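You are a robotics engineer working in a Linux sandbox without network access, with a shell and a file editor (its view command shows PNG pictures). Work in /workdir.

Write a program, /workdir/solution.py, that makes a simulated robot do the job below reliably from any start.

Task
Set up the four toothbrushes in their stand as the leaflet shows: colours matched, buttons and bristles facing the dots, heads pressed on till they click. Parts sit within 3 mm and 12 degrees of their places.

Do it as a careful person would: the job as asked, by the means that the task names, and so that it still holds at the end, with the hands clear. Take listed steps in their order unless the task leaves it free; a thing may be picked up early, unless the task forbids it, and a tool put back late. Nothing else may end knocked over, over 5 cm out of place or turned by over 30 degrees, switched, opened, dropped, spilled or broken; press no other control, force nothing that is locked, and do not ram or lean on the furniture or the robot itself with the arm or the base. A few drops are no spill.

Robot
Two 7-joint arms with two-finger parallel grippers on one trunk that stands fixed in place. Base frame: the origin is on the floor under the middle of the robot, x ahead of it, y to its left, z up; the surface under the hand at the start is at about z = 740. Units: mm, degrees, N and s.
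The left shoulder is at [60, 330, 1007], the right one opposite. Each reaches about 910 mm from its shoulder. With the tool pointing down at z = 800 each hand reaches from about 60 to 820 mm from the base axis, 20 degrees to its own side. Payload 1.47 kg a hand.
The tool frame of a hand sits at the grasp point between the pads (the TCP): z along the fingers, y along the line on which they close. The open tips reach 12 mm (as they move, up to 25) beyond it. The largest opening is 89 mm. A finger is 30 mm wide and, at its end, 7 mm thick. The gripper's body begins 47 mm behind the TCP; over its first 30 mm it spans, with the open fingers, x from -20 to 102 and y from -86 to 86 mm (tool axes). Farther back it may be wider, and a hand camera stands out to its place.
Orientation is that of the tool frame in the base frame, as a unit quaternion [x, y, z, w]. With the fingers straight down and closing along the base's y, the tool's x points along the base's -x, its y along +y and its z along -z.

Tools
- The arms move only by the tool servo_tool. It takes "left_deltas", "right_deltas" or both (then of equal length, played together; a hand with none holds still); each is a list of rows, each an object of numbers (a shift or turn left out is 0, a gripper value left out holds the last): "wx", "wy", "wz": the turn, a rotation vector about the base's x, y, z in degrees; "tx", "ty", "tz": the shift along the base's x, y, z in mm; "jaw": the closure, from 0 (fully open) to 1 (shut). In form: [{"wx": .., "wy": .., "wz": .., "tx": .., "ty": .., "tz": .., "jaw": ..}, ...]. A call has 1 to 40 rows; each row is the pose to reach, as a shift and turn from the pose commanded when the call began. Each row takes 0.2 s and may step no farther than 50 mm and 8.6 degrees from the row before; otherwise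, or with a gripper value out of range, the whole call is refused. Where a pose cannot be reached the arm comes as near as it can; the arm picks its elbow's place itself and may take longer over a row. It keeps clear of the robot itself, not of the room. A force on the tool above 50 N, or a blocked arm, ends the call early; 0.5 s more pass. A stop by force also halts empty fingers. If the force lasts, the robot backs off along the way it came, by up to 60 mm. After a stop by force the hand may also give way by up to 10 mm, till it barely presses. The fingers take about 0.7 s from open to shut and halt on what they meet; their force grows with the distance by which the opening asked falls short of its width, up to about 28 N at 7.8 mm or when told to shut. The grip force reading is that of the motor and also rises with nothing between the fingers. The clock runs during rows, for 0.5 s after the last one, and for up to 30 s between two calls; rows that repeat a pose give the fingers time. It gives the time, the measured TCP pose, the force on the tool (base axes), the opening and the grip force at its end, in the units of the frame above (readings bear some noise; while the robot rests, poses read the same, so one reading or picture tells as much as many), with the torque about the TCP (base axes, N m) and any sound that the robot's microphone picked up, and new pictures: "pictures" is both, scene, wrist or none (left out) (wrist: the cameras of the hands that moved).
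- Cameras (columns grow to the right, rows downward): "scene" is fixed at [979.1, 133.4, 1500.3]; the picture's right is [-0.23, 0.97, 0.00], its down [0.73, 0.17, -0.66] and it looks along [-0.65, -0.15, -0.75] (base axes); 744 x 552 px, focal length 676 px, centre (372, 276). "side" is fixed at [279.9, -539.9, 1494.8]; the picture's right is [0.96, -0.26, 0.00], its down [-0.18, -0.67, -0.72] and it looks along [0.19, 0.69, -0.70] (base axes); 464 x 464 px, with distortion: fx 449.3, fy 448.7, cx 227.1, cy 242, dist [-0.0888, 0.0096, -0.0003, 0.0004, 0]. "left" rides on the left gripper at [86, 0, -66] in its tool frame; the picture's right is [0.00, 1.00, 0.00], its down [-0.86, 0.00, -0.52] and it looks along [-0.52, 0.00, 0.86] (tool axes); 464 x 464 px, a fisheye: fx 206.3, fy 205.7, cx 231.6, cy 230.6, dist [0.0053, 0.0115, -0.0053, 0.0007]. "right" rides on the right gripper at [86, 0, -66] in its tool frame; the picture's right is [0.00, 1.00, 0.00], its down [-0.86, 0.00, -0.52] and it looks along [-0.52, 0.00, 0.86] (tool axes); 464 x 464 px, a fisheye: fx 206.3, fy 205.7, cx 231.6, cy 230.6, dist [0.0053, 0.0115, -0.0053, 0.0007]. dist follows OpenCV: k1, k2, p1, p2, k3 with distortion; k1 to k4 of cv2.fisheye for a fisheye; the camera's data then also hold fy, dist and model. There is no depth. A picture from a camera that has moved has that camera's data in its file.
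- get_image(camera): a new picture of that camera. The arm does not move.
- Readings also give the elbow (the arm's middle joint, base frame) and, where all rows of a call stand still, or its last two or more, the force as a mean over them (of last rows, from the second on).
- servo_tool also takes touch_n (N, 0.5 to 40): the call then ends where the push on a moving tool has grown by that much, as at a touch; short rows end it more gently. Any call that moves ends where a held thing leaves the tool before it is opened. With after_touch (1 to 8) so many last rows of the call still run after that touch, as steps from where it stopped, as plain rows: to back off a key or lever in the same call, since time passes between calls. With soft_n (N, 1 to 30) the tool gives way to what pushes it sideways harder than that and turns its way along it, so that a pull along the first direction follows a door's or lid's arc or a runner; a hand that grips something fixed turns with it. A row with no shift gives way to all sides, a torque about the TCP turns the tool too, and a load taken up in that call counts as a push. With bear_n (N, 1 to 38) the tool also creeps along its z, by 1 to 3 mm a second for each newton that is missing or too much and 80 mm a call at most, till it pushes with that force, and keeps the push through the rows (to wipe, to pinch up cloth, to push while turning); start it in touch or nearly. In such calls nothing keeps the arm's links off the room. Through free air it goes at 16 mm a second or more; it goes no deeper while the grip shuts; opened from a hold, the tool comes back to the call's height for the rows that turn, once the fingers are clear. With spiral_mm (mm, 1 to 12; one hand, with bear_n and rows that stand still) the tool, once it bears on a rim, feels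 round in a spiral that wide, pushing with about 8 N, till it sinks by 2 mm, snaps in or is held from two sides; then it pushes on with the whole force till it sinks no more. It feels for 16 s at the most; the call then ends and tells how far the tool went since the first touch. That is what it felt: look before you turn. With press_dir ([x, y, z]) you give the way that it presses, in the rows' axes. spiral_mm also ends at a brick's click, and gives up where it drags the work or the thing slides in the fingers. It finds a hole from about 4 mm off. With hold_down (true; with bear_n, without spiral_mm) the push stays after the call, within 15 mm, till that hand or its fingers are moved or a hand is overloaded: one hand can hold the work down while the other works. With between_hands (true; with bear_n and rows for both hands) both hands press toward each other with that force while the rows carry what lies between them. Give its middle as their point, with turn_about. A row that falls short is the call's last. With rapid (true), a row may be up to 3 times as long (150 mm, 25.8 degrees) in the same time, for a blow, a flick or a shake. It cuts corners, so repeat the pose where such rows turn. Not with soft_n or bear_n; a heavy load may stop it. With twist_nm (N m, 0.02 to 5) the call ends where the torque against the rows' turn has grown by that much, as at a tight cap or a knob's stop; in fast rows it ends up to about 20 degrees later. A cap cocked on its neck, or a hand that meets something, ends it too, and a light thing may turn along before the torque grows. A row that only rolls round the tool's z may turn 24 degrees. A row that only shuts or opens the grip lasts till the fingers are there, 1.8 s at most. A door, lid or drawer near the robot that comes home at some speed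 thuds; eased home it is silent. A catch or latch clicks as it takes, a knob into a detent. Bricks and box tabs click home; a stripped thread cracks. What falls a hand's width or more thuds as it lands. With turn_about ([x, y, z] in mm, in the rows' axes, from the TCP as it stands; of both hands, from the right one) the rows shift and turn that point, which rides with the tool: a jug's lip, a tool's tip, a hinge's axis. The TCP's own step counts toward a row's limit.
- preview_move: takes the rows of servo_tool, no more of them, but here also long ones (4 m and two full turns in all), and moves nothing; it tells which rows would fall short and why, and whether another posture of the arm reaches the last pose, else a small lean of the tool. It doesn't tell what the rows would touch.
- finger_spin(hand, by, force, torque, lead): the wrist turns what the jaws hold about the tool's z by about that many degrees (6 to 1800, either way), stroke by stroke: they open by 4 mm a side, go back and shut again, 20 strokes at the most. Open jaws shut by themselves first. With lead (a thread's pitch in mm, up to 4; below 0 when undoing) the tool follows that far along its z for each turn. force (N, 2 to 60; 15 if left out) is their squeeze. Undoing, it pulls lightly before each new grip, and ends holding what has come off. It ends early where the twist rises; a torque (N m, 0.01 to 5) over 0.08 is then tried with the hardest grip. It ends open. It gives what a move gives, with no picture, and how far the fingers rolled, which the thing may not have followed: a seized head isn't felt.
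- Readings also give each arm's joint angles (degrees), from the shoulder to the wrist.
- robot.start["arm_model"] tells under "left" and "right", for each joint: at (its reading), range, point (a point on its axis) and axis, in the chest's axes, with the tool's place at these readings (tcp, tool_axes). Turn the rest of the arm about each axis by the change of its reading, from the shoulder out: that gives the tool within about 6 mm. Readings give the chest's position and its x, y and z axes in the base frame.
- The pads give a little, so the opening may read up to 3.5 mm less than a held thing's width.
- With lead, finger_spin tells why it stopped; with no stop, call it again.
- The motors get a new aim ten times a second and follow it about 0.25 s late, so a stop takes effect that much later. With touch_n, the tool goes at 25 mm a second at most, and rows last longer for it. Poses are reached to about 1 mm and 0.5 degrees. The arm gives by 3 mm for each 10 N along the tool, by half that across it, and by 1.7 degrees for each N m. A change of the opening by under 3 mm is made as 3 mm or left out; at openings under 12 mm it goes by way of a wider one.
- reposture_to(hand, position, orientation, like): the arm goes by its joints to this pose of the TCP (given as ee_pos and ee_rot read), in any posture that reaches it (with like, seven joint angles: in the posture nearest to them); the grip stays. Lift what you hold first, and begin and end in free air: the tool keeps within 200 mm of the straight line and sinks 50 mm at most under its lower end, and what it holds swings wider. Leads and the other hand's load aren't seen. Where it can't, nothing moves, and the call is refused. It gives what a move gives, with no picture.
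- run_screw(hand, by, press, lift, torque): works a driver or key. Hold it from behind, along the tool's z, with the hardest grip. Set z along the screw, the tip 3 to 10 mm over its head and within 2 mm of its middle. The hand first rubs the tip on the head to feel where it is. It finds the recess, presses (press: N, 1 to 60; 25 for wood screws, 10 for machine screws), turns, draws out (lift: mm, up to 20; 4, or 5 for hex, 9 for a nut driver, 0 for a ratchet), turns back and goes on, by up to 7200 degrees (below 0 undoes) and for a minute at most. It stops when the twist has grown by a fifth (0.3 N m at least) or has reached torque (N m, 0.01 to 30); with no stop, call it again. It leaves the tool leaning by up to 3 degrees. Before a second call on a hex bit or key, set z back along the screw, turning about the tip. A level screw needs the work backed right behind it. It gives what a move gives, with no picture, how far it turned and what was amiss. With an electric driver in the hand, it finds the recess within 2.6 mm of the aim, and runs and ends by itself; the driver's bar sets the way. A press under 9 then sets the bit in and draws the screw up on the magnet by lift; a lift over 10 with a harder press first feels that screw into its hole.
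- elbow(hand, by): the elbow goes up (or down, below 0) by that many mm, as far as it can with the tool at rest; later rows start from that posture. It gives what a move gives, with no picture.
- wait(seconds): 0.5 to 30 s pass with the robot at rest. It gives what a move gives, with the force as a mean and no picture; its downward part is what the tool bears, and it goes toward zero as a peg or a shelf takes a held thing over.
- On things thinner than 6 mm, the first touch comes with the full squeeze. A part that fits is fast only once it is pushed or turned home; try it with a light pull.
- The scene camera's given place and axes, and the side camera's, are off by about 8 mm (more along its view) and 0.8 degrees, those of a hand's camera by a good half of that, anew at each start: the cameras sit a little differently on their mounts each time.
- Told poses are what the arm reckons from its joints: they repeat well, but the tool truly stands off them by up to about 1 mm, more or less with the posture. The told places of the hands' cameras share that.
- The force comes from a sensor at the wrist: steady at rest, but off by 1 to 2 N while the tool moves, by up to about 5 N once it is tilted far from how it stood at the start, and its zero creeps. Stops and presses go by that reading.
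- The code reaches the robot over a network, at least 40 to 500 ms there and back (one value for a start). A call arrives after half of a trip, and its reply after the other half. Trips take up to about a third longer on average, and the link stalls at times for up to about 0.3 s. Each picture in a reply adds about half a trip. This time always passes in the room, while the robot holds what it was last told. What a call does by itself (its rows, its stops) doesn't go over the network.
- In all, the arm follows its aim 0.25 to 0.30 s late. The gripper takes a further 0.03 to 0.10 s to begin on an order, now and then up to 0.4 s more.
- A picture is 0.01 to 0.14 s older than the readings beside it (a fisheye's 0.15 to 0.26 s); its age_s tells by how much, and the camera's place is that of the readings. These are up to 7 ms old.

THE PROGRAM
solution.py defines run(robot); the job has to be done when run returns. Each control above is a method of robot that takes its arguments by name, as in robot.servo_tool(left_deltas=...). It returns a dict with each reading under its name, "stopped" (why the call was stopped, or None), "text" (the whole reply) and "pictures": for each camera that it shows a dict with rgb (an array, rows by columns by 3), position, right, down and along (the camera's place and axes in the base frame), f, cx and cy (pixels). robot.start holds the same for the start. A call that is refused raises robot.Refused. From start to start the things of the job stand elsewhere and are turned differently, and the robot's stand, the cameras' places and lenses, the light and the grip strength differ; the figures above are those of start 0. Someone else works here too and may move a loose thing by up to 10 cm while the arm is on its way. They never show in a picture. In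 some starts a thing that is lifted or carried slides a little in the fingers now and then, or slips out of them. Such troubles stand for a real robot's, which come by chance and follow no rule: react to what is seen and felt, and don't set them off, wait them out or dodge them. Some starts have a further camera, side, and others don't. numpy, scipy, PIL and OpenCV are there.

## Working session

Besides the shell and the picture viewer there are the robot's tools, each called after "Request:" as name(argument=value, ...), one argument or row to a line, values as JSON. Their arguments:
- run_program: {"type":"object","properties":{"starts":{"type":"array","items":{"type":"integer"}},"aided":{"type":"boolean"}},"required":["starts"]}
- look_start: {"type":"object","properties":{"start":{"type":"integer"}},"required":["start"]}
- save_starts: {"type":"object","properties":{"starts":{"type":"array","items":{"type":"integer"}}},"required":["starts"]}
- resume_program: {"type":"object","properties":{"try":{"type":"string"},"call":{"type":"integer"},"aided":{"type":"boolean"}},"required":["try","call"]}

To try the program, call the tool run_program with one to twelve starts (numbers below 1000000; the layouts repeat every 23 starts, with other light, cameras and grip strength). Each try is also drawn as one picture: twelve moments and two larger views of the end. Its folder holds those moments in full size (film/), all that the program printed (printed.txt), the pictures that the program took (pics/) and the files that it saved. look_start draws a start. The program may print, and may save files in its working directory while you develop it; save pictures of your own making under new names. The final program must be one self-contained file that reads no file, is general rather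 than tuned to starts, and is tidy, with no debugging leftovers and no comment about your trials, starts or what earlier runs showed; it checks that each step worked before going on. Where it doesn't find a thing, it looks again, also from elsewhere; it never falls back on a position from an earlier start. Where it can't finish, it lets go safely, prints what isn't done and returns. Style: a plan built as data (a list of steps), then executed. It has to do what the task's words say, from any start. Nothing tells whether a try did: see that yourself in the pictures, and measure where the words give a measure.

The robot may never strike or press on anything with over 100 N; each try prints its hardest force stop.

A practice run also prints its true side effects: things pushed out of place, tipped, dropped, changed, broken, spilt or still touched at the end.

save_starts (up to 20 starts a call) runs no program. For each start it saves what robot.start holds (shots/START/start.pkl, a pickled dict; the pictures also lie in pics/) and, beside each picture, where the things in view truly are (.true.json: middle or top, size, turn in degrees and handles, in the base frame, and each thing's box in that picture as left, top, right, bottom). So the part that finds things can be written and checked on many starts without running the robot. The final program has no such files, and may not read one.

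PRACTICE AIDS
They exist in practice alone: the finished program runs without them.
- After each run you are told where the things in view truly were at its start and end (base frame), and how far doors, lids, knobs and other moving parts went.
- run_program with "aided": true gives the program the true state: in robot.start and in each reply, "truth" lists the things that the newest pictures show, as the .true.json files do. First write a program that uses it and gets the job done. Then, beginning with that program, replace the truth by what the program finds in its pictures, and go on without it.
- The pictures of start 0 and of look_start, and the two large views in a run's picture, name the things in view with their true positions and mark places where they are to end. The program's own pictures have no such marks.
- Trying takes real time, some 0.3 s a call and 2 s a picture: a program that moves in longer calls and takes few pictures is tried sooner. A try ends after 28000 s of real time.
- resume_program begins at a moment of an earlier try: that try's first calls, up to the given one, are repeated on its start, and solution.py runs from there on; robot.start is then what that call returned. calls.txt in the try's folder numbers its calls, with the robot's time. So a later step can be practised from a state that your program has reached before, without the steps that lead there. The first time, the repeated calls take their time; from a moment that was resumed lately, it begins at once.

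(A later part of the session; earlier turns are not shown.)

```bash
cd /workdir && cat src/c_vision.py
```

```text
# ------------------------------------------------------------------------------------- pictures

def tip_reach(gap):
    """How far the fingertips stand beyond the TCP at an opening."""
    return np.sqrt(55 ** 2 - (35.5 - (FULL_GAP - gap) / 2) ** 2) - 30


FULL_GAP = 88.9


def gripper_boxes(gap):
    """The gripper as boxes (low corner, high corner) in the tool frame; the fingers come first."""
    half, tip = gap / 2, tip_reach(gap)
    finger = [((-15, half, tip - 16), (15, half + 7, tip)),
              ((-15, half, tip - 40), (15, half + 13, tip - 16)),
              ((-16, half + 3, tip - 52), (16, half + 25, tip - 36)),
              ((-17, min(half + 3, 12), -75), (17, half + 36, tip - 52))]
    mirrored = [((a[0], -b[1], a[2]), (b[0], -a[1], b[2])) for a, b in finger]
    body = [((-22, -62, -75), (38, 62, -47)), ((-42, -64, -250), (42, 64, -75)),
            ((-66, -24, -140), (-40, 24, -82)), ((38, -20, -100), (106, 20, -47))]
    return np.array(finger + mirrored + body, float)


def tool_pose(reading, side):
    return pose(reading[side + '_ee_pos'], Rotation.from_quat(reading[side + '_ee_rot']).as_matrix())


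def told_axes(picture):
    u, _, v = np.linalg.svd(np.c_[picture['right'], picture['down'], picture['along']])
    return u @ v


class Eye:
    """What is known of a hand's camera: its pose on the tool and its colour cast."""

    def __init__(self, start, side):
        picture = start['pictures'][side]
        self.side = side
        self.told = inv(tool_pose(start, side)) @ pose(picture['position'], told_axes(picture))
        self.mount = self.told.copy()
        self.gain = np.ones(3, np.float32)


class View:
    """One picture of a hand's fisheye camera."""

    def __init__(self, reading, eye):
        self.eye, self.picture = eye, reading['pictures'][eye.side]
        self.tool = pose(reading[eye.side + '_ee_pos'], told_axes(self.picture) @ eye.told[:3, :3].T)
        self.gap = reading[eye.side + '_finger_gap']
        self.size = self.picture['rgb'].shape[1::-1]

    @property
    def camera(self):
        return self.tool @ self.eye.mount

    @property
    def rgb(self):
        return self.picture['rgb'] * self.eye.gain

    def project(self, points):
        camera, lens = self.camera, self.picture
        q = (np.asarray(points, float) - camera[:3, 3]) @ camera[:3, :3]
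        radius = np.hypot(q[..., 0], q[..., 1]) + 1e-9
        angle = np.minimum(np.arctan2(radius, q[..., 2]), 1.5)
        scale = angle * np.polyval([*lens['dist'][::-1], 1], angle ** 2) / radius
        return q[..., :2] * scale[..., None] * (lens['f'], lens['fy']) + (lens['cx'], lens['cy'])

    def sample(self, image, points):
        """The image's values at points in the room; 0 outside the picture."""
        uv = self.project(points).astype(np.float32)
        flat = uv.reshape(-1, 2)
        flat = np.vstack([flat, np.zeros((-len(flat) % 256, 2), np.float32)]).reshape(-1, 256, 2)
        values = cv2.remap(image, flat, None, cv2.INTER_LINEAR).reshape(-1, *image.shape[2:])
        return values[:uv.size // 2].reshape(uv.shape[:-1] + image.shape[2:])

    def shade(self, mask, points):
        """Mark the outline of a convex body in a mask; its edges bend with the lens."""
        pairs = (points[:, None, None] + (points[None, :, None] - points[:, None, None])
                 * np.array([0, .25, .5])[:, None]).reshape(-1, 3) if len(points) < 12 else points
        cv2.fillConvexPoly(mask, cv2.convexHull(np.round(self.project(pairs)).astype(np.int32)), 1)

    def free(self, hiding=()):
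        """1 where the picture shows the room, 0 on the gripper, the rim and the hiding bodies."""
        mask = np.ones(self.size[::-1], np.uint8)
        cv2.circle(mask, (round(self.picture['cx']), round(self.picture['cy'])), min(self.size) // 2 - 6, 0, -1)
        mask[int(self.project(apply(self.tool, (38, 0, -45)))[1]):] = 1
        for low, high in gripper_boxes(self.gap)[:8]:
            self.shade(mask, apply(self.tool, box(*zip(low, high))))
        for points in hiding:
            self.shade(mask, points)
        return 1 - cv2.dilate(mask, np.ones((3, 3), np.uint8)).astype(np.float32)


def tinted(*colours, depth=1.0):
    """A feature: how surely each pixel has one of the colours, from 0 to 1. Print has less depth."""
    def feature(rgb):
        hue, saturation, value = cv2.split(cv2.cvtColor(blur(rgb, .6) / 255, cv2.COLOR_RGB2HSV))
        return np.max([ramp(abs(wrap(hue - centre)), width, .6 * width) * ramp(saturation / depth, low, high)
                       for centre, width, low, high in map(HUES.get, colours)], 0) * ramp(value, .05, .12)
    return feature


# ------------------------------------------------------------- fitting a shape to the pictures

FINE = 5                                    # drawing resolution, in steps per pixel
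Fit = namedtuple('Fit', 'pose spread match')


def blur(image, sigma):
    return cv2.GaussianBlur(image, (0, 0), sigma)


class Patch:
    """The part of a view round a shape, and how a drawing of the shape compares with it."""

    def __init__(self, view, pieces, frame, feature, hiding, margin):
        self.view = view
        uv = view.project(apply(frame, np.vstack([piece.points for piece in pieces])))
        self.low = np.clip(np.floor(uv.min(0)) - margin, 0, view.size).astype(int)
        high = np.clip(np.ceil(uv.max(0)) + margin, 0, view.size).astype(int)
        window = np.s_[self.low[1]:high[1], self.low[0]:high[0]]
        rgb = view.rgb[window]
        self.free = view.free(hiding(view))[window] if hiding else np.ones(rgb.shape[:2], np.float32)
        self.light = rgb ** 2 / 300
        self.usable = self.free.sum() > 200 and min(self.free.shape) > 8
        if self.usable:
            self.colour = feature(rgb)
        eye = apply(inv(frame), view.camera[:3, 3])
        self.pixels_per_mm = view.picture['f'] / norm(eye - pieces[-1].points.mean(0))

        def depth_order(index):
            sight = eye - pieces[index].points.mean(0)
            facing = pieces[index].facing
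            return 0 if facing is None else np.sign(sight @ facing - .02 * norm(sight)), -norm(sight)
        self.order = sorted(range(len(pieces)), key=depth_order)

    def draw(self, pieces, frame, sigma):
        """The share of each label in each pixel, the background last."""
        height, width = self.free.shape
        canvas = np.zeros((height * FINE, width * FINE, 4), np.uint8)
        uv = self.view.project(apply(frame, np.vstack([piece.points for piece in pieces])))
        uv = np.round(((uv - self.low + .5) * FINE - .5) * 16).astype(np.int32)
        outlines = np.split(uv, np.cumsum([len(piece.points) for piece in pieces]))
        for index in self.order:
            ink = [255 * (label == pieces[index].label) for label in range(4)]
            cv2.fillConvexPoly(canvas, cv2.convexHull(outlines[index]), ink, shift=4)
        share = blur(cv2.resize(canvas, (width, height), interpolation=cv2.INTER_AREA) / np.float32(255), sigma)
        return np.dstack([share, 1 - share.sum(-1)])

    def compare(self, share, coarse):
        """Each label's local colour, the picture, and the weight of each pixel."""
        sigma = max(coarse, .01)
        weight = self.free * ramp(share[..., UNSURE], .25, .02)
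        rgb = blur(self.light, sigma)
        colours = np.zeros(share.shape + (4,), np.float32)
        for label in range(5):
            pure = (weight * share[..., label] ** 4)[..., None]
            mean = (pure * rgb).sum((0, 1)) / (pure.sum() + 1e-6)
            local = blur(np.dstack([pure * rgb, pure]), 2 + coarse)
            colours[..., label, :3] = (local[..., :3] + 1e-3 * mean) / (local[..., 3:] + 1e-3)
        vivid = 250 if coarse else 0
        colours[..., COLOURED, 3] = vivid
        seen = np.dstack([rgb, vivid * blur(self.colour, sigma)])
        expected = np.einsum('hwl,hwlc->hwc', share, colours)
        contrast = 2 * np.einsum('hwl,hwl->hw', share, ((colours - expected[:, :, None]) ** 2).sum(-1))
        contrast /= 1.02 - (share ** 2).sum(-1)
        error = seen - expected
        noise = 3 + .4 * expected[..., :3].sum(-1) + .015 * contrast + (.1 if coarse else .6) * (error ** 2).sum(-1)
        return colours, error, weight / noise / 12

    def equations(self, drawing, steps, coarse):
        """Normal equations for the unknowns of drawing(change) -> (pieces, frame)."""
        coarse, steps = coarse * self.pixels_per_mm, steps * (1 + coarse)
        sigma = np.hypot(.75, coarse)
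        colours, error, weight = self.compare(self.draw(*drawing(0 * steps), sigma), coarse)
        slopes = []
        for step in np.diag(steps):
            change = self.draw(*drawing(step), sigma) - self.draw(*drawing(-step), sigma)
            slopes.append(np.einsum('hwl,hwlc->hwc', change, colours).ravel() / (2 * step.sum()))
        slopes = np.array(slopes)
        weighted = slopes * np.repeat(weight.ravel(), 4)
        return weighted @ slopes.T, weighted @ error.ravel()

    def overlap(self, pieces, frame):
        """Pixels drawn as coloured that are so, those drawn so, and coloured ones just outside."""
        share = self.draw(pieces, frame, .75)
        weight = self.free * (1 - share[..., UNSURE])
        inside = weight * share[..., COLOURED] ** 2
        fringe = weight * (blur(share[..., COLOURED], 2.5) > .1) * (share[..., COLOURED] < .1)
        return (inside * self.colour).sum(), inside.sum(), (fringe * self.colour).sum(), fringe.sum()


def fit(pieces, feature, guess, views, doubt, hiding=lambda view: (), stages=(2, 2, 1, .5, 0, 0, 0, 0), pivot=0):
    """The pose near a guess at which a drawing of the pieces best explains the views.

    doubt gives the guess's uncertainty in its own frame (three shifts, three turns about a point
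    pivot up its axis); what has 0 stays fixed. match tells how well the colours agree, up to 1.
    """
    doubt = np.array(doubt, float)
    loose = doubt > 0

    def moved(values):
        change = np.zeros(6)
        change[loose] = values
        return guess @ pose(change[:3] + Z * pivot) @ turn(change[3:]) @ pose(-Z * pivot)

    patches = [Patch(view, pieces, guess, feature, hiding, 10 + 5 * stages[0]) for view in views]
    patches = [patch for patch in patches if patch.usable]
    extent = np.abs(np.vstack([piece.points for piece in pieces]) - Z * pivot).max(0)
    levers = np.array([max(extent[1:]), max(extent[::2]), max(extent[:2])])
    steps = np.r_[.4, .4, .4, np.degrees(.5 / levers)][loose]
    values = np.zeros(loose.sum())
    for coarse in stages:
        information, pull = np.diag(doubt[loose] ** -2), -values / doubt[loose] ** 2
        for patch in patches:
            more = patch.equations(lambda step: (pieces, moved(values + step)), steps, coarse)
            information, pull = information + more[0], pull + more[1]
        values = values + 1.3 * np.linalg.solve(information, pull)
    spread = np.zeros(6)
    spread[loose] = np.sqrt(np.diag(inv(information)))
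    hit, drawn, spill, fringe = np.sum([np.zeros(4)] + [p.overlap(pieces, moved(values)) for p in patches], 0)
    return Fit(moved(values), spread, hit / (drawn + 5) - spill / (fringe + 5))
```

```bash
cd /workdir && cat src/d_search.py src/e_calib.py dev/lib.py
```

```text
# ------------------------------------------------------------------- searching the work surface

class Evidence:
    """How strongly a set of views, taken together, shows a feature at points in the room."""

    def __init__(self, views, feature, hiding=lambda view: ()):
        self.layers = []
        for view in views:
            free = view.free(hiding(view))
            self.layers.append((view, np.dstack([feature(view.rgb) * free, free]).astype(np.float32)))

    def at(self, points):
        total = sum(view.sample(layer, points) for view, layer in self.layers)
        return total[..., 0] / np.maximum(total[..., 1], min(2, len(self.layers)))

    def on(self, frames, probes):
        """The feature at the probe points of each of many frames."""
        return self.at(np.einsum('nij,pj->npi', frames[:, :3, :3], probes) + frames[:, None, :3, 3])


def level_grid(zone, height, step):
    xs, ys = np.meshgrid(np.arange(*zone[0], step), np.arange(*zone[1], step))
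    return np.dstack([xs, ys, np.full(xs.shape, height)])


def spots(evidence, zone, height, radius, count):
    """The places on a level where the feature makes a spot of about that radius."""
    grid = level_grid(zone, height, 2)
    value = evidence.at(grid)
    value = blur(value, radius / 4) - blur(value, radius)
    peaks = (value >= cv2.dilate(value, np.ones((7, 7), np.uint8))) & (value > .02)
    return grid[peaks][np.argsort(-value[peaks])[:count]]


def spread_round(points, attitudes, step):
    """Frames at each point, in each attitude, turned about the vertical in steps."""
    turned = np.array([turn(Z * yaw) @ attitude for yaw in range(0, 360, step) for attitude in attitudes])
    frames = np.tile(turned, (len(points), 1, 1))
    frames[:, :3, 3] += np.repeat(points, len(turned), 0)
    return frames


DOTS = np.array([(DOT_X, y, 0) for y in SLOTS], float)
HOLES = np.array([(HOLE_X, y, 0) for y in SLOTS], float)


PRINT_DEPTH = .5


def search_stand(views, zone, height):
    """The stand's rough pose and the colours of its dots, or None unless all four dots show."""
    tints = [Evidence(views, tinted(colour, depth=PRINT_DEPTH)) for colour in COLOURS]
    seeds = np.vstack([spots(tint, zone, height, 7, 6) for tint in tints[1:3]])
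    if not len(seeds):
        return None
    frames = spread_round(seeds, [pose(-dot) for dot in DOTS], 2)
    around = (DOTS[:, None] + [(0, 14, 0), (0, -14, 0), (-11, 0, 0)]).reshape(-1, 3)
    votes = np.array([tint.on(frames, DOTS) - tint.on(frames, around).reshape(-1, 4, 3).mean(-1) for tint in tints])
    orders = np.array(list(itertools.permutations(range(4))))
    votes = votes.transpose(1, 0, 2)[:, orders, range(4)]
    light = Evidence(views, lambda rgb: rgb.min(-1))
    between = light.on(frames, (HOLES[1:] + HOLES[:-1]) / 2).mean(1) + 1
    holes = ramp(light.on(frames, HOLES) / between[:, None], .95, .75).mean(1)
    score = votes.mean(-1) + .5 * holes[:, None]
    best, order = np.unravel_index(score.argmax(), score.shape)
    if votes[best, order].min() < .2 or score.max() < .7:
        return None
    return frames[best], [COLOURS[index] for index in orders[order]]


def pale(rgb):
    """A feature: how far each pixel stands out white from what lies round it."""
    least = np.clip(rgb.min(-1), 0, 255).astype(np.uint8)
    return ramp(blur(least.astype(np.float32), .7) / (cv2.medianBlur(least, 31) + 5.), 1, 1.25)


def resting(key, rotation, height):
    """A part's pose on a level at 0, with its key point over the origin."""
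    frame = pose(Z * height) @ rotation
    frame[:2, 3] = -apply(frame, key)[:2]
    return frame


def on_axis(heights):
    return np.outer(heights, Z)


def ovals(heights, radius):
    return np.vstack([oval(z, radius, count=8) for z in heights])


ON_SIDE = turn(-90 * Y)                     # the front faces up
# key: a well coloured point; inside, outside: points with and without the part's colour
Kind = namedtuple('Kind', 'name pieces spot key inside outside standing lying')
HANDLE_KIND = Kind('handle', HANDLE, 12, 50 * Z, on_axis(range(8, 100, 12)),
                   np.vstack([ovals((20, 50, 80), 26), on_axis((-12, 122))]),
                   [resting(50 * Z, pose(), 0)], [resting(z * Z, ON_SIDE, 11) for z in range(10, 100, 8)])
RING_KIND = Kind('ring', RING, 8, 5 * Z, ovals((3, 7), 7.3), np.vstack([ovals((4,), 16), on_axis((30, 40))]),
                 [resting(5 * Z, pose(), 0)], [resting(4 * Z, ON_SIDE, 8.7)])
HEAD_KIND = Kind('head', HEAD, 5, TUFTS, box((4, 9), (-2.5, 2.5), (62, 66)), ovals((64,), 22),
                 [resting(TUFTS, pose(), 0)],
                 [resting(TUFTS, ON_SIDE @ turn(Z * roll), 6.85) for roll in (-100, -50, 0, 50, 100)])


def search_parts(kind, colour, views, zone, places, hiding=lambda view: ()):
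    """Likely poses of parts of a kind, best first. places lists (level, attitudes on it)."""
    tint = Evidence(views, tinted(colour, depth=.6 if kind is HEAD_KIND else 1), hiding)
    white = Evidence(views, pale, hiding) if kind is HEAD_KIND else None
    found = []
    for level, attitudes in places:
        height = level + np.mean([apply(attitude, kind.key)[2] for attitude in attitudes])
        seeds = spots(tint, zone, height, kind.spot, 16)
        seeds[:, 2] = level
        for seed in seeds:
            frames = spread_round(seed[None], attitudes, 10)
            score = tint.on(frames, kind.inside).mean(1) - tint.on(frames, kind.outside).mean(1)
            if white:
                body = white.on(frames, on_axis(range(4, 75, 6))).mean(1)
                body -= white.on(frames, ovals((10, 40), 16)).mean(1)
                score = np.minimum(2 * score.max(), .5) * (.5 + 2 * body)
            found.append((score.max(), frames[score.argmax()]))
    kept = []
    for score, frame in sorted(found, key=lambda item: -item[0]):
        if score > .15 and all(norm(apply(frame, kind.key) - apply(other, kind.key)) > 20 for _, other in kept):
            kept.append((score, frame))
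    return kept


def face_button(frame, colour, views):
    """The handle's pose spun so that its button lies where the views show it, and how clearly."""
    frames = frame @ np.array([turn(Z * spin) for spin in range(0, 360, 5)])
    middle = box((0,), (-2, 2), (-3, 3)) + BUTTON
    border = BUTTON + [(-3, 9.5, 0), (-3, -9.5, 0), (0, 0, 14), (0, 0, -14)]
    total, weights = 0, .3
    for view in views:
        tint = Evidence([view], tinted(colour))
        sight = view.camera[:3, 3] - apply(frame, BUTTON[2] * Z)
        weight = ramp(frames[:, :3, 0] @ sight / norm(sight), .15, .6) * min(1, 200 / norm(sight)) ** 2
        weight = weight * view.sample(view.free(), apply(frame, BUTTON[2] * Z))
        total = total + weight * (tint.on(frames, border).mean(1) - tint.on(frames, middle).mean(1))
        weights = weights + weight
    score = total / weights
    return frames[np.argmax(score)], np.max(score)


# ------------------------------------------------------------------ calibrating a hand's camera

DOT_RADIUS = 6.75


def dot_sightings(view, stand, colours):
    """Where a view shows the middles of the dots: (point on the stand, pixel) pairs."""
    sightings = []
    for dot, colour in zip(DOTS, colours):
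        guess = stand @ pose(dot)
        if view.sample(view.free(), apply(guess, oval(0, 11))).min() > .9:
            found = fit([Piece(COLOURED, oval(0, DOT_RADIUS))], tinted(colour, depth=PRINT_DEPTH),
                        guess, [view], (5, 5, 0, 0, 0, 0))
            if found.match > .5:
                sightings.append((dot, view.project(found.pose[:3, 3])))
    return sightings


def finger_sightings(view):
    """Where a view shows the two fingertips: (point in the room, pixel) pairs."""
    def dark(rgb):
        value = blur(rgb.max(-1), .6)
        return ramp(value / np.percentile(value, 85), .6, .35)

    sightings = []
    for side in (1, -1):
        finger = [Piece(COLOURED, box((-30, 0), (2.2 * side, 7.75 * side), (-36, 0))),
                  Piece(COLOURED, box((-29.4, -.6), (0, 3 * side), (-36, -1.65))),
                  Piece(COLOURED, box((-24.15, -5.85), (7 * side, 13.6 * side), (-36, -12))),
                  Piece(UNSURE, box((0, 1), (-14 * side, 24 * side), (-50, -23)), X),
                  Piece(UNSURE, box((-31, 0), (-side, 20 * side), (-50, -32)), X)]
        tip = view.tool @ pose((15, side * view.gap / 2, tip_reach(view.gap)))
        found = fit(finger, dark, tip, [view], (0, 6, 8, 0, 0, 0), hiding=None, stages=(4, 4, 3, 2, 1, .5, 0, 0, 0))
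        if found.match > .7:
            sightings.append((tip[:3, 3], view.project(found.pose[:3, 3])))
    return sightings


def calibrate(eye, views, stand, colours, zone):
    """Find the camera's pose on the tool and its colour cast from views of the stand's dots.

    Gives the stand's pose, or None if the views don't agree on it.
    """
    def errors(values):
        eye.mount = eye.told @ pose(values[:3]) @ turn(values[3:6])
        place = stand @ upright(values[6:9], values[9])
        misses = [(view.project(apply(place, dot)) - pixel) / .4 for view, dot, pixel in dots]
        misses += [(view.project(tip) - pixel) / .3 for view, tip, pixel in tips]
        return np.r_[np.ravel(misses), values[:3] / 6, values[3:6], values[6:] / 30]

    values = np.zeros(10)
    rough = [search_stand([view], zone, stand[2, 3]) for view in views]
    for _ in range(2):
        tips = [(view, *sighting) for view in views for sighting in finger_sightings(view)]
        dots = [(view, *sighting) for view, found in zip(views, rough) if found and found[1] == colours
                for sighting in dot_sightings(view, *found)]
        values = least_squares(errors, values, loss='soft_l1').x
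        misses = abs(errors(values))
        rough = [(stand @ upright(values[6:9], values[9]), colours)] * len(views)
    if len(dots) < 12 or len(tips) < 4 or np.median(misses) > 1:
        return None
    stand = rough[0][0]
    white = np.median([view.sample(view.rgb, apply(stand, dot - 14 * X + 20 * Y)) for view, dot, _ in dots], 0)
    eye.gain *= white.mean() / white
    return stand


import pickle,glob,sys,time,os
for _f in sorted(glob.glob('/workdir/src/[a-z]_*.py')): exec(compile(open(_f).read(),_f,'exec'),globals())
np.set_printoptions(precision=2,suppress=True,linewidth=200)
def load(run):
    d=glob.glob(f'/workdir/runs/{run}')[0]
    L=pickle.load(open(d+'/log.pkl','rb'))
    st=pickle.load(open(d+'/start.pkl','rb')) if os.path.exists(d+'/start.pkl') else pickle.load(open('/workdir/shots/0/start.pkl','rb'))
    return st,L
def tpose(t,z=None):
    return upright([*t['centre'][:2],t['foot_top_z'][0] if z is None else z],t['yaw']-90)
def overlay(view,pieces,frame,sc=5,margin=10,hiding=(),size=None):
    p=Patch(view,pieces,frame,tinted("blue"),lambda v:hiding,margin)
    if p.free.size==0: return np.zeros((size or 50,size or 50,3),np.uint8)
    I=cv2.resize(np.clip(np.sqrt(p.light*300),0,255)**.8*255**.2,None,fx=sc,fy=sc,interpolation=cv2.INTER_CUBIC); I=np.clip(I,0,255).astype(np.uint8)
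    sh=cv2.resize(p.draw(pieces,frame,.3),None,fx=sc,fy=sc,interpolation=cv2.INTER_CUBIC).argmax(-1).astype(np.uint8)
    e=(sh!=np.roll(sh,1,0))|(sh!=np.roll(sh,1,1)); yy,xx=np.indices(e.shape); e&=((xx//2+yy//2)%2==0)
    I[e]=(255,0,0); f=cv2.resize(p.free,None,fx=sc,fy=sc,interpolation=0); I[(f==0)&((xx+yy)%9==0)]=(0,120,255)
    if size:
        k=size/max(I.shape[:2]); I=cv2.resize(I,None,fx=k,fy=k,interpolation=cv2.INTER_AREA if k<1 else cv2.INTER_CUBIC)
    return I
def sheet(ims,cols,out='/workdir/v/a.png'):
    rows=[]
    for i in range(0,len(ims),cols):
        r=ims[i:i+cols]; h=max(a.shape[0] for a in r); rows.append(np.hstack([np.pad(a,((0,h-a.shape[0]+2),(0,2),(0,0))) for a in r]))
    w=max(r.shape[1] for r in rows); cv2.imwrite(out,np.vstack([np.pad(r,((0,0),(0,w-r.shape[1]),(0,0))) for r in rows])[...,::-1])
```

```bash
cd /workdir && cat dev/base.py dev/e6.py dev/g7.py dev/g12.py dev/g14.py dev/g15.py; cat v/all.txt | head -60
```

```text
import numpy as np, pickle
from scipy.spatial.transform import Rotation as Rot
R0=np.array([[-1.,0,0],[0,1,0],[0,0,-1]])
def ori(yaw,pitch=0): return Rot.from_euler('z',yaw,degrees=True).as_matrix()@Rot.from_euler('y',-pitch,degrees=True).as_matrix()@R0
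CAM=np.array([86.,0,-66])
class H:
    def __init__(s,robot):
        s.r=robot; s.last=robot.start; s.log=[]; s.out=open('out.txt','w'); s.watch=None
        s.cmd={h:(np.array(robot.start[h+'_ee_pos']),Rot.from_quat(robot.start[h+'_ee_rot']).as_matrix()) for h in('left','right')}
    def rows(s,h,p,R,step=40,jaw=None,n=None):
        p0,Ra=s.cmd[h]; d=np.array(p,float)-p0; w=Rot.from_matrix(R@Ra.T).as_rotvec(degrees=True)
        n=n or max(1,int(np.ceil(max(np.linalg.norm(d)/step,np.linalg.norm(w)/8))))
        rows=[dict(zip(('tx','ty','tz','wx','wy','wz'),map(float,np.r_[d,w]*(i+1)/n))) for i in range(n)]
        if jaw is not None:
            for r in rows: r['jaw']=jaw
        return rows
    def go(s,h,p,R=None,step=40,jaw=None,hold=3,tag=None,n=None,**k):
        if R is None: R=s.cmd[h][1]
        rows=s.rows(h,p,R,step,jaw,n); rows+=[rows[-1]]*hold
        o=s.r.servo_tool(**{h+'_deltas':rows},**k); s.last=o
        pm=np.array(o[h+'_ee_pos'])
        if o['stopped'] or 'bear_n' in k or 'soft_n' in k: s.cmd[h]=(pm,Rot.from_quat(o[h+'_ee_rot']).as_matrix())
        else: s.cmd[h]=(np.array(p,float),R)
        ex={k:v for k,v in o.items() if not k.startswith(('left','right','chest','stopped')) and k not in('text','t','stopped','truth','pictures')}
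        s.out.write(f"{len(s.log)} {tag or ''} {h[0]} t{o['t']} want{np.round(p,1)} err{np.round(pm-p,1)} F{o[h+'_wrist_force']} M{o[h+'_moment']} gap{o[h+'_finger_gap']} {o[h+'_gripper_force']} {(o['stopped'] or '')[:k.get('nchar',0) or (400 if 'spiral_mm' in k else 70)]} {ex or ''}\n")
        if s.watch and 'pictures' in k:
            for t in o.get('truth',[]):
                if s.watch(t): s.out.write(f"      {t['name']} {t['centre']} yaw{t['yaw']} tilt{t['tilt']} {t['foot_top_z']}\n")
        s.out.flush()
        s.log.append((tag,o))
        return o
    def cam(s,h,c,yaw,pitch,**k):
        R=ori(yaw,pitch); return s.go(h,np.array(c)-R@CAM,R,pictures='wrist',**k)
    def save(s): pickle.dump(s.log,open('log.pkl','wb'))
    def by(s,h,d,**k): return s.go(h,s.cmd[h][0]+np.array(d,float),**k)
def jw(g): return float(np.clip(1-g/88.9,0,1))
def hole(x,c=(525,32),yaw=-93):
    a=np.radians(yaw); return np.array([c[0]+x*np.cos(a)-6*np.sin(a),c[1]+x*np.sin(a)+6*np.cos(a),0])
def Z(z): return np.array([0,0,z])
def sync(h,hand):
    o=h.last; h.cmd[hand]=(np.array(o[hand+'_ee_pos']),h.cmd[hand][1])
def run(robot):
    h=H(robot); W=dict(pictures='wrist')
    T={}
    def upd(o):
        for t in o.get('truth',[]):
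            if 'head' not in t['name']: T[t['name']]=t
        hs=[t for t in o.get('truth',[]) if 'head' in t['name']]
        if len(hs)==4: T['heads']=hs
    upd(robot.start); pickle.dump(robot.start,open('start.pkl','wb'))
    S=np.array(T['toothbrush stand']['centre'])*[1,1,0]
    park={'left':[400,400,1050],'right':[400,-400,1050]}
    def reach(hand,p,r=640):
        sh=np.array([60,330 if hand=='left' else -330]); d=p[:2]-sh; n=np.linalg.norm(d)
        return np.r_[sh+d*min(1,r/n),p[2]]
    h.go('left',park['left'],ori(0),hold=0,step=50)
    for hand,sg in(('right',-1),('left',1)):
        for d,y,pt,g in[((-40,110,1030),0,0,89),((10,20,960),50,0,45),((30,-20,950),100,0,15),((-10,10,950),10,18,89)]:
            o=h.go(hand,reach(hand,S+[d[0],sg*d[1],d[2]]),ori(sg*y,pt),jaw=jw(g),step=50,tag='cal',hold=4,**W); upd(o)
        if hand=='right': h.go(hand,park[hand],ori(0),hold=0,step=50)
    def trial(hand,get,z,yawoff,gap,up):
        t=get(); p=np.array(t['centre'])*[1,1,0]; y=t['yaw']+90 if yawoff else 0; R=ori(y)
        lim=(-15,90) if hand=='left' else (-90,15); 
        if not lim[0]<=y<=lim[1]: y=y+180 if hand=='left' else y-180; h.go(hand,h.cmd[hand][0],ori(y/2),hold=0); R=ori(y)
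        h.go(hand,np.r_[p[:2],max(h.cmd[hand][0][2],930)],R,jaw=jw(gap),step=50,hold=0)
        h.watch=lambda u:u['name']==t['name'] and np.hypot(*(np.array(u['centre'])-h.cmd[hand][0])[:2])<(40 if 'head' in u['name'] else 400)
        for k in range(2):
            o=h.go(hand,p+R@[0,25,0]+Z(up),tag='look',**W); upd(o)
            t2=get(); p2=np.array(t2['centre'])*[1,1,0]
            if np.linalg.norm(p2-p)<3: break
            h.out.write(f'MOVED {t} {t2}\n'); p=p2
        h.go(hand,p+Z(up),hold=0)
        h.go(hand,p+Z(z),step=25,tag='down',**W)
        o=h.by(hand,[0,0,0],jaw=1,hold=5,tag='grip',**W)
        if o[hand+'_finger_gap']>5:
            h.go(hand,p+Z(z+145),tag='lift',**W)
            h.go(hand,p+[-20,0,z+145]+np.array([0,-120 if hand=='left' else 120,0]),tag='carry',**W)
            o=h.go(hand,p+Z(z+145),tag='carry',**W)
            if o[hand+'_finger_gap']>5:
                h.go(hand,p+Z(z+15),hold=0); h.go(hand,p+Z(z-3),step=4,touch_n=2,hold=0)
        h.by(hand,[0,0,0],jaw=jw(gap)); h.go(hand,p+Z(940),tag='left',**W); h.watch=None
    trial('left',lambda:T['blue toothbrush handle'],850,1,50,925)
    h.go('left',np.r_[park['left'][:2],960],ori(60),hold=0,step=50); h.go('left',park['left'],ori(0),hold=0,step=50)
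    trial('right',lambda:T['pink marker ring'],786,0,35,840)
    hp=sorted(T['heads'],key=lambda t:t['centre'][1])[1]['centre']
    trial('right',lambda:min(T['heads'],key=lambda t:np.linalg.norm(np.array(t['centre'])-hp)),795,1,35,870)
    h.save()
exec(open('dev/lib.py').read())
cals=pickle.load(open('dev/cals2.pkl','rb')); ims=[]
for s in (1,2,3,6,10,11):
    run=f'008_start{s}'; st,L=load(run); E={h:Eye(st,h) for h in('left','right')}
    for h in E: E[h].mount=cals[run,h][0]
    looks=[i for i,(t,o) in enumerate(L) if t=='look']
    for i,(name,P,col,h,dy,piv) in zip(looks,[('blue toothbrush handle',HANDLE,'blue','left',3,70),('pink marker ring',RING,'pink','right',0,4),('new brush head',HEAD,'teal','right',3,30)]):
        def tr(o):
            c=[t for t in o['truth'] if t['name']==name]; return min(c,key=lambda t:norm(np.array(t['centre'][:2])-o[h+'_ee_pos'][:2]))
        T=tpose(tr(L[i][1])); out=f'{s} {name[-6:]:6}'; t0=time.time()
        for idx in ([i],[i+2],[i,i+2]):
            f=fit(P,tinted(col),T@upright((1,-1,0),5),[View(L[k][1],E[h]) for k in idx],(3,3,1 if len(idx)>1 else 0,0,0,dy*4),pivot=piv)
            out+=f' | {(f.pose[:3,3]-T[:3,3]).round(1)} {wrap(yaw_of(f.pose)-yaw_of(T)):.1f} m{f.match:.2f}'
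        print(out)
        G=inv(View(L[i+3][1],E[h]).tool)@f.pose; out=f'      held {G[:3,3]}'
        for k in range(i+3,i+7):
            if L[k][0] not in('grip','lift','carry') or L[k][1][h+'_finger_gap']<5: continue
            v=View(L[k][1],E[h]); g=fit(P,tinted(col),v.tool@G,[v],(1.5,.5,1.5,.3,.3,dy),pivot=piv); d=inv(v.tool@G)@g.pose
            out+=f' |{(inv(v.tool)@g.pose)[:3,3].round(1)} {rotvec(d)[2]:.0f}'
            if k==i+4 and s in(1,3,10): ims.append(overlay(v,P,g.pose,size=330,sc=6))
        print(out)
sheet(ims,9)
exec(open('dev/lib.py').read())
ZONE=((300,900),(-450,450)); old=pickle.load(open('dev/cals2.pkl','rb')); cals={}
for run in ['008_start%d'%s for s in (1,2,3,6,10,11)]:
    st,L=load(run)
    for h in('right','left'):
        e=Eye(st,h); vs=[View(o,e) for t,o in L if h in o.get('pictures',{}) and t=='cal']
        t0=time.time(); stand,cols=search_stand(vs[:1],ZONE,788); stand=calibrate(e,vs,stand,cols,ZONE); t0=time.time()-t0
        R=[[p-v.project(apply(stand,d)) for d,p in dot_sightings(v,stand,cols)] for v in [View(o,e) for t,o in L if h in o.get('pictures',{}) and t in('look','lift','carry')]]
        F=np.array([p-v.project(d) for v in vs[:3] for d,p in finger_sightings(v)])
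        R=np.array([np.mean(r,0) for r in R if r])
        print(run,h,stand[:3,3],e.mount[:3,3]-old[run,h][0][:3,3],'out',abs(R).mean(0),abs(R).max(0),'fing',len(F),abs(F).max(0),e.gain,'%.1fs'%t0)
        cals[run,h]=(e.mount,stand,e.gain)
pickle.dump(cals,open('dev/cals3.pkl','wb'))
exec(open('dev/lib.py').read())
import json
ZONE=((300,900),(-450,450)); cals=pickle.load(open('dev/cals3.pkl','rb'))
for run in ['008_start%d'%s for s in (1,2,3,6,10,11)]:
    st,L=load(run); vs=[]
    for h in('right','left'):
        e=Eye(st,h); e.mount,stand,e.gain=cals[run,h]; vs+=[View(o,e) for t,o in L if h in o.get('pictures',{}) and t=='cal']
    T={(t['name'],tuple(t['centre'])):t for _,o in L[:10] for t in o.get('truth',[])}
    def near(f,w):
        t=min([t for t in T.values() if w in t['name']],key=lambda t:norm(f[:2,3]-t['centre'][:2])); return '%.0f/%.0f'%(norm(f[:2,3]-t['centre'][:2]),wrap(yaw_of(f)+90-t['yaw']))
    t0=time.time(); out=run[4:]+' H'
    for c in COLOURS:
        r=search_parts(HANDLE_KIND,c,vs,ZONE,[(752,HANDLE_KIND.standing)]); f,s=face_button(r[0][1],c,vs)
        out+=' [%.2f %s b%.1f %s]'%(r[0][0],near(f,c+' tooth'),s,'%.2f'%r[1][0] if len(r)>1 else '')
    out+='\n   R'
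    for c in COLOURS:
        r=search_parts(RING_KIND,c,vs,ZONE,[(760,RING_KIND.standing)])
        out+=' [%.2f %s %s]'%(r[0][0],near(r[0][1],c+' marker').split('/')[0],'%.2f'%r[1][0] if len(r)>1 else '')
    r=search_parts(HEAD_KIND,'teal',vs,ZONE,[(752,HEAD_KIND.standing)])
    print(out,' B',' '.join('[%.2f %s]'%(s,near(f,'head')) for s,f in r),'%.1fs'%(time.time()-t0))
exec(open('dev/lib.py').read())
ZONE=((400,760),(-280,300)); cals=pickle.load(open('dev/cals3.pkl','rb')); ims=[]
for run in ['008_start%d'%s for s in (3,6,11)]:
    st,L=load(run); vs=[]
    for h in('right','left'):
        e=Eye(st,h); e.mount,stand,e.gain=cals[run,h]; vs+=[View(o,e) for t,o in L if h in o.get('pictures',{}) and t=='cal']
    P=Evidence(vs,pale); g=lambda E,z:E.at(level_grid(ZONE,z,1.3))
    G=lambda a:np.dstack([np.clip(a,0,1)*255]*3).astype(np.uint8)
    ims+=[G(g(Evidence(vs,tinted('teal',depth=.4)),816)*2),G(g(P,820)),G(np.mean([g(P,z) for z in range(760,827,8)],0))]
    ims.append((np.dstack([g(Evidence(vs,tinted(c,depth=.7)),765) for c in('pink','green','blue')])*255).astype(np.uint8)); ims.append(G(g(Evidence(vs,tinted('yellow',depth=.85)),765)))
sheet(ims,5)
--- 0 [359.5, 154.6, 1086.3] [374.6, -111.3, 1082.8] [-0.2, -0.1, 1007.1] ['scene', 'right', 'left', 'side'] [ 979.1  133.4 1500.3] 676.5 (552, 744, 3) 206.3 (464, 464, 3) fisheye
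   blue marker ring [544.0, -189.0, 764.0] [17.0, 18.0, 8.0] -93.0 [760.0, 768.0]
   blue toothbrush handle [417.0, 162.0, 818.0] [28.0, 23.0, 132.0] -68.0 [752.0, 884.0]
   green marker ring [547.0, -130.0, 764.0] [17.0, 18.0, 8.0] -93.0 [760.0, 768.0]
   green toothbrush handle [508.0, 188.0, 818.0] [28.0, 23.0, 132.0] -93.0 [752.0, 884.0]
   grey work board [480.0, 24.0, 753.0] [500.0, 280.0, 26.0] -93.0 [740.0, 766.0]
   new brush head [389.0, -147.0, 789.0] [14.0, 18.0, 75.0] -78.0 [752.0, 827.0]
   new brush head [393.0, -81.0, 789.0] [14.0, 18.0, 75.0] -118.0 [752.0, 827.0]
   new brush head [396.0, -18.0, 789.0] [14.0, 18.0, 75.0] -58.0 [752.0, 827.0]
   new brush head [399.0, 48.0, 789.0] [14.0, 18.0, 75.0] -93.0 [752.0, 827.0]
   pink marker ring [479.0, -186.0, 764.0] [17.0, 18.0, 8.0] -93.0 [760.0, 768.0]
   pink toothbrush handle [576.0, 240.0, 818.0] [28.0, 23.0, 132.0] -123.0 [752.0, 884.0]
   toothbrush stand [525.0, 32.0, 770.0] [208.0, 68.0, 36.0] -93.0 [752.0, 788.0]
   yellow marker ring [482.0, -126.0, 764.0] [17.0, 18.0, 8.0] -93.0 [760.0, 768.0]
   yellow toothbrush handle [446.0, 246.0, 818.0] [28.0, 23.0, 132.0] -43.0 [752.0, 884.0]
--- 1 [376.4, 109.3, 1090.7] [399.8, -232.7, 1080.0] [-0.2, -0.1, 1007.0] ['scene', 'right', 'left', 'side'] [ 494.6  638.4 1435.1] 758.3 (552, 744, 3) 206.3 (464, 464, 3) fisheye
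   blue marker ring [725.0, -223.0, 764.0] [17.0, 18.0, 8.0] -88.0 [760.0, 768.0]
   blue toothbrush handle [568.0, 117.0, 818.0] [28.0, 23.0, 132.0] -63.0 [752.0, 884.0]
   green marker ring [723.0, -163.0, 764.0] [17.0, 18.0, 8.0] -88.0 [760.0, 768.0]
   green toothbrush handle [656.0, 150.0, 818.0] [28.0, 23.0, 132.0] -88.0 [752.0, 884.0]
   new brush head [560.0, 2.0, 789.0] [14.0, 18.0, 75.0] -88.0 [752.0, 827.0]
   new brush head [562.0, -65.0, 789.0] [14.0, 18.0, 75.0] -53.0 [752.0, 827.0]
   new brush head [565.0, -127.0, 789.0] [14.0, 18.0, 75.0] -113.0 [752.0, 827.0]
   new brush head [567.0, -194.0, 789.0] [14.0, 18.0, 75.0] -73.0 [752.0, 827.0]
   pink marker ring [660.0, -225.0, 764.0] [17.0, 18.0, 8.0] -88.0 [760.0, 768.0]
   pink toothbrush handle [719.0, 208.0, 818.0] [28.0, 23.0, 132.0] -118.0 [752.0, 884.0]
   toothbrush stand [695.0, -47.0, 770.0] [208.0, 68.0, 36.0] 149.0 [752.0, 788.0]
   yellow marker ring [658.0, -165.0, 764.0] [17.0, 18.0, 8.0] -88.0 [760.0, 768.0]
   yellow toothbrush handle [589.0, 203.0, 818.0] [28.0, 23.0, 132.0] -38.0 [752.0, 884.0]
--- 2 [431.2, 168.1, 1025.2] [404.9, -223.6, 1082.0] [-0.1, 0.0, 1006.9] ['scene', 'right', 'left', 'side'] [ 471.8  525.8 1529.2] 758.3 (552, 744, 3) 206.3 (464, 464, 3) fisheye
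   blue marker ring [645.0, -233.0, 764.0] [17.0, 18.0, 8.0] -96.0 [760.0, 768.0]
   blue toothbrush handle [539.0, 126.0, 818.0] [28.0, 23.0, 132.0] -71.0 [752.0, 884.0]
   green marker ring [652.0, -173.0, 764.0] [17.0, 18.0, 8.0] -96.0 [760.0, 768.0]
   green toothbrush handle [632.0, 146.0, 818.0] [28.0, 23.0, 132.0] -96.0 [752.0, 884.0]
   grey work board [594.0, -16.0, 753.0] [500.0, 280.0, 26.0] -96.0 [740.0, 766.0]
   new brush head [493.0, -181.0, 789.0] [14.0, 18.0, 75.0] -81.0 [752.0, 827.0]
   new brush head [500.0, -115.0, 789.0] [14.0, 18.0, 75.0] -121.0 [752.0, 827.0]
   new brush head [507.0, -53.0, 789.0] [14.0, 18.0, 75.0] -61.0 [752.0, 827.0]
   new brush head [514.0, 13.0, 789.0] [14.0, 18.0, 75.0] -96.0 [752.0, 827.0]
   pink marker ring [580.0, -226.0, 764.0] [17.0, 18.0, 8.0] -96.0 [760.0, 768.0]
   pink toothbrush handle [702.0, 193.0, 818.0] [28.0, 23.0, 132.0] -126.0 [752.0, 884.0]
   toothbrush stand [634.0, -41.0, 770.0] [208.0, 68.0, 36.0] -133.0 [752.0, 788.0]
   yellow marker ring [587.0, -166.0, 764.0] [17.0, 18.0, 8.0] -96.0 [760.0, 768.0]
   yellow toothbrush handle [573.0, 208.0, 818.0] [28.0, 23.0, 132.0] -46.0 [752.0, 884.0]
--- 3 [410.2, 214.2, 1068.8] [481.1, -114.9, 1002.7] [-0.0, -0.1, 1007.0] ['scene', 'right', 'left', 'side'] [ 201.2  698.8 1325. ] 758.3 (552, 744, 3) 206.3 (464, 464, 3) fisheye
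   blue marker ring [629.0, -143.0, 764.0] [17.0, 18.0, 8.0] -93.0 [760.0, 768.0]
   blue toothbrush handle [502.0, 209.0, 818.0] [28.0, 23.0, 132.0] -68.0 [752.0, 884.0]
   green marker ring [632.0, -83.0, 764.0] [17.0, 18.0, 8.0] -93.0 [760.0, 768.0]
   green toothbrush handle [593.0, 234.0, 818.0] [28.0, 23.0, 132.0] -93.0 [752.0, 884.0]
   grey work board [565.0, 70.0, 753.0] [500.0, 280.0, 26.0] -93.0 [740.0, 766.0]
   new brush head [474.0, -101.0, 789.0] [14.0, 18.0, 75.0] -78.0 [752.0, 827.0]
   new brush head [477.0, -35.0, 789.0] [14.0, 18.0, 75.0] -118.0 [752.0, 827.0]
   new brush head [481.0, 28.0, 789.0] [14.0, 18.0, 75.0] -58.0 [752.0, 827.0]
   new brush head [484.0, 94.0, 789.0] [14.0, 18.0, 75.0] -93.0 [752.0, 827.0]
   pink marker ring [564.0, -140.0, 764.0] [17.0, 18.0, 8.0] -93.0 [760.0, 768.0]
   pink toothbrush handle [661.0, 286.0, 818.0] [28.0, 23.0, 132.0] -123.0 [752.0, 884.0]
   toothbrush stand [619.0, 92.0, 770.0] [208.0, 68.0, 36.0] 55.0 [752.0, 788.0]
   yellow marker ring [567.0, -80.0, 764.0] [17.0, 18.0, 8.0] -93.0 [760.0, 768.0]
   yellow toothbrush handle [531.0, 292.0, 818.0] [28.0, 23.0, 132.0] -43.0 [752.0, 884.0]
--- 4 [453.7, 91.2, 1015.7] [381.8, -261.8, 1059.8] [0.1, -0.1, 1007.0] ['scene', 'right', 'left', 'side'] [ 881.6 -386.8 1597.4] 613.2 (552, 744, 3) 206.3 (464, 464, 3) fisheye
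```

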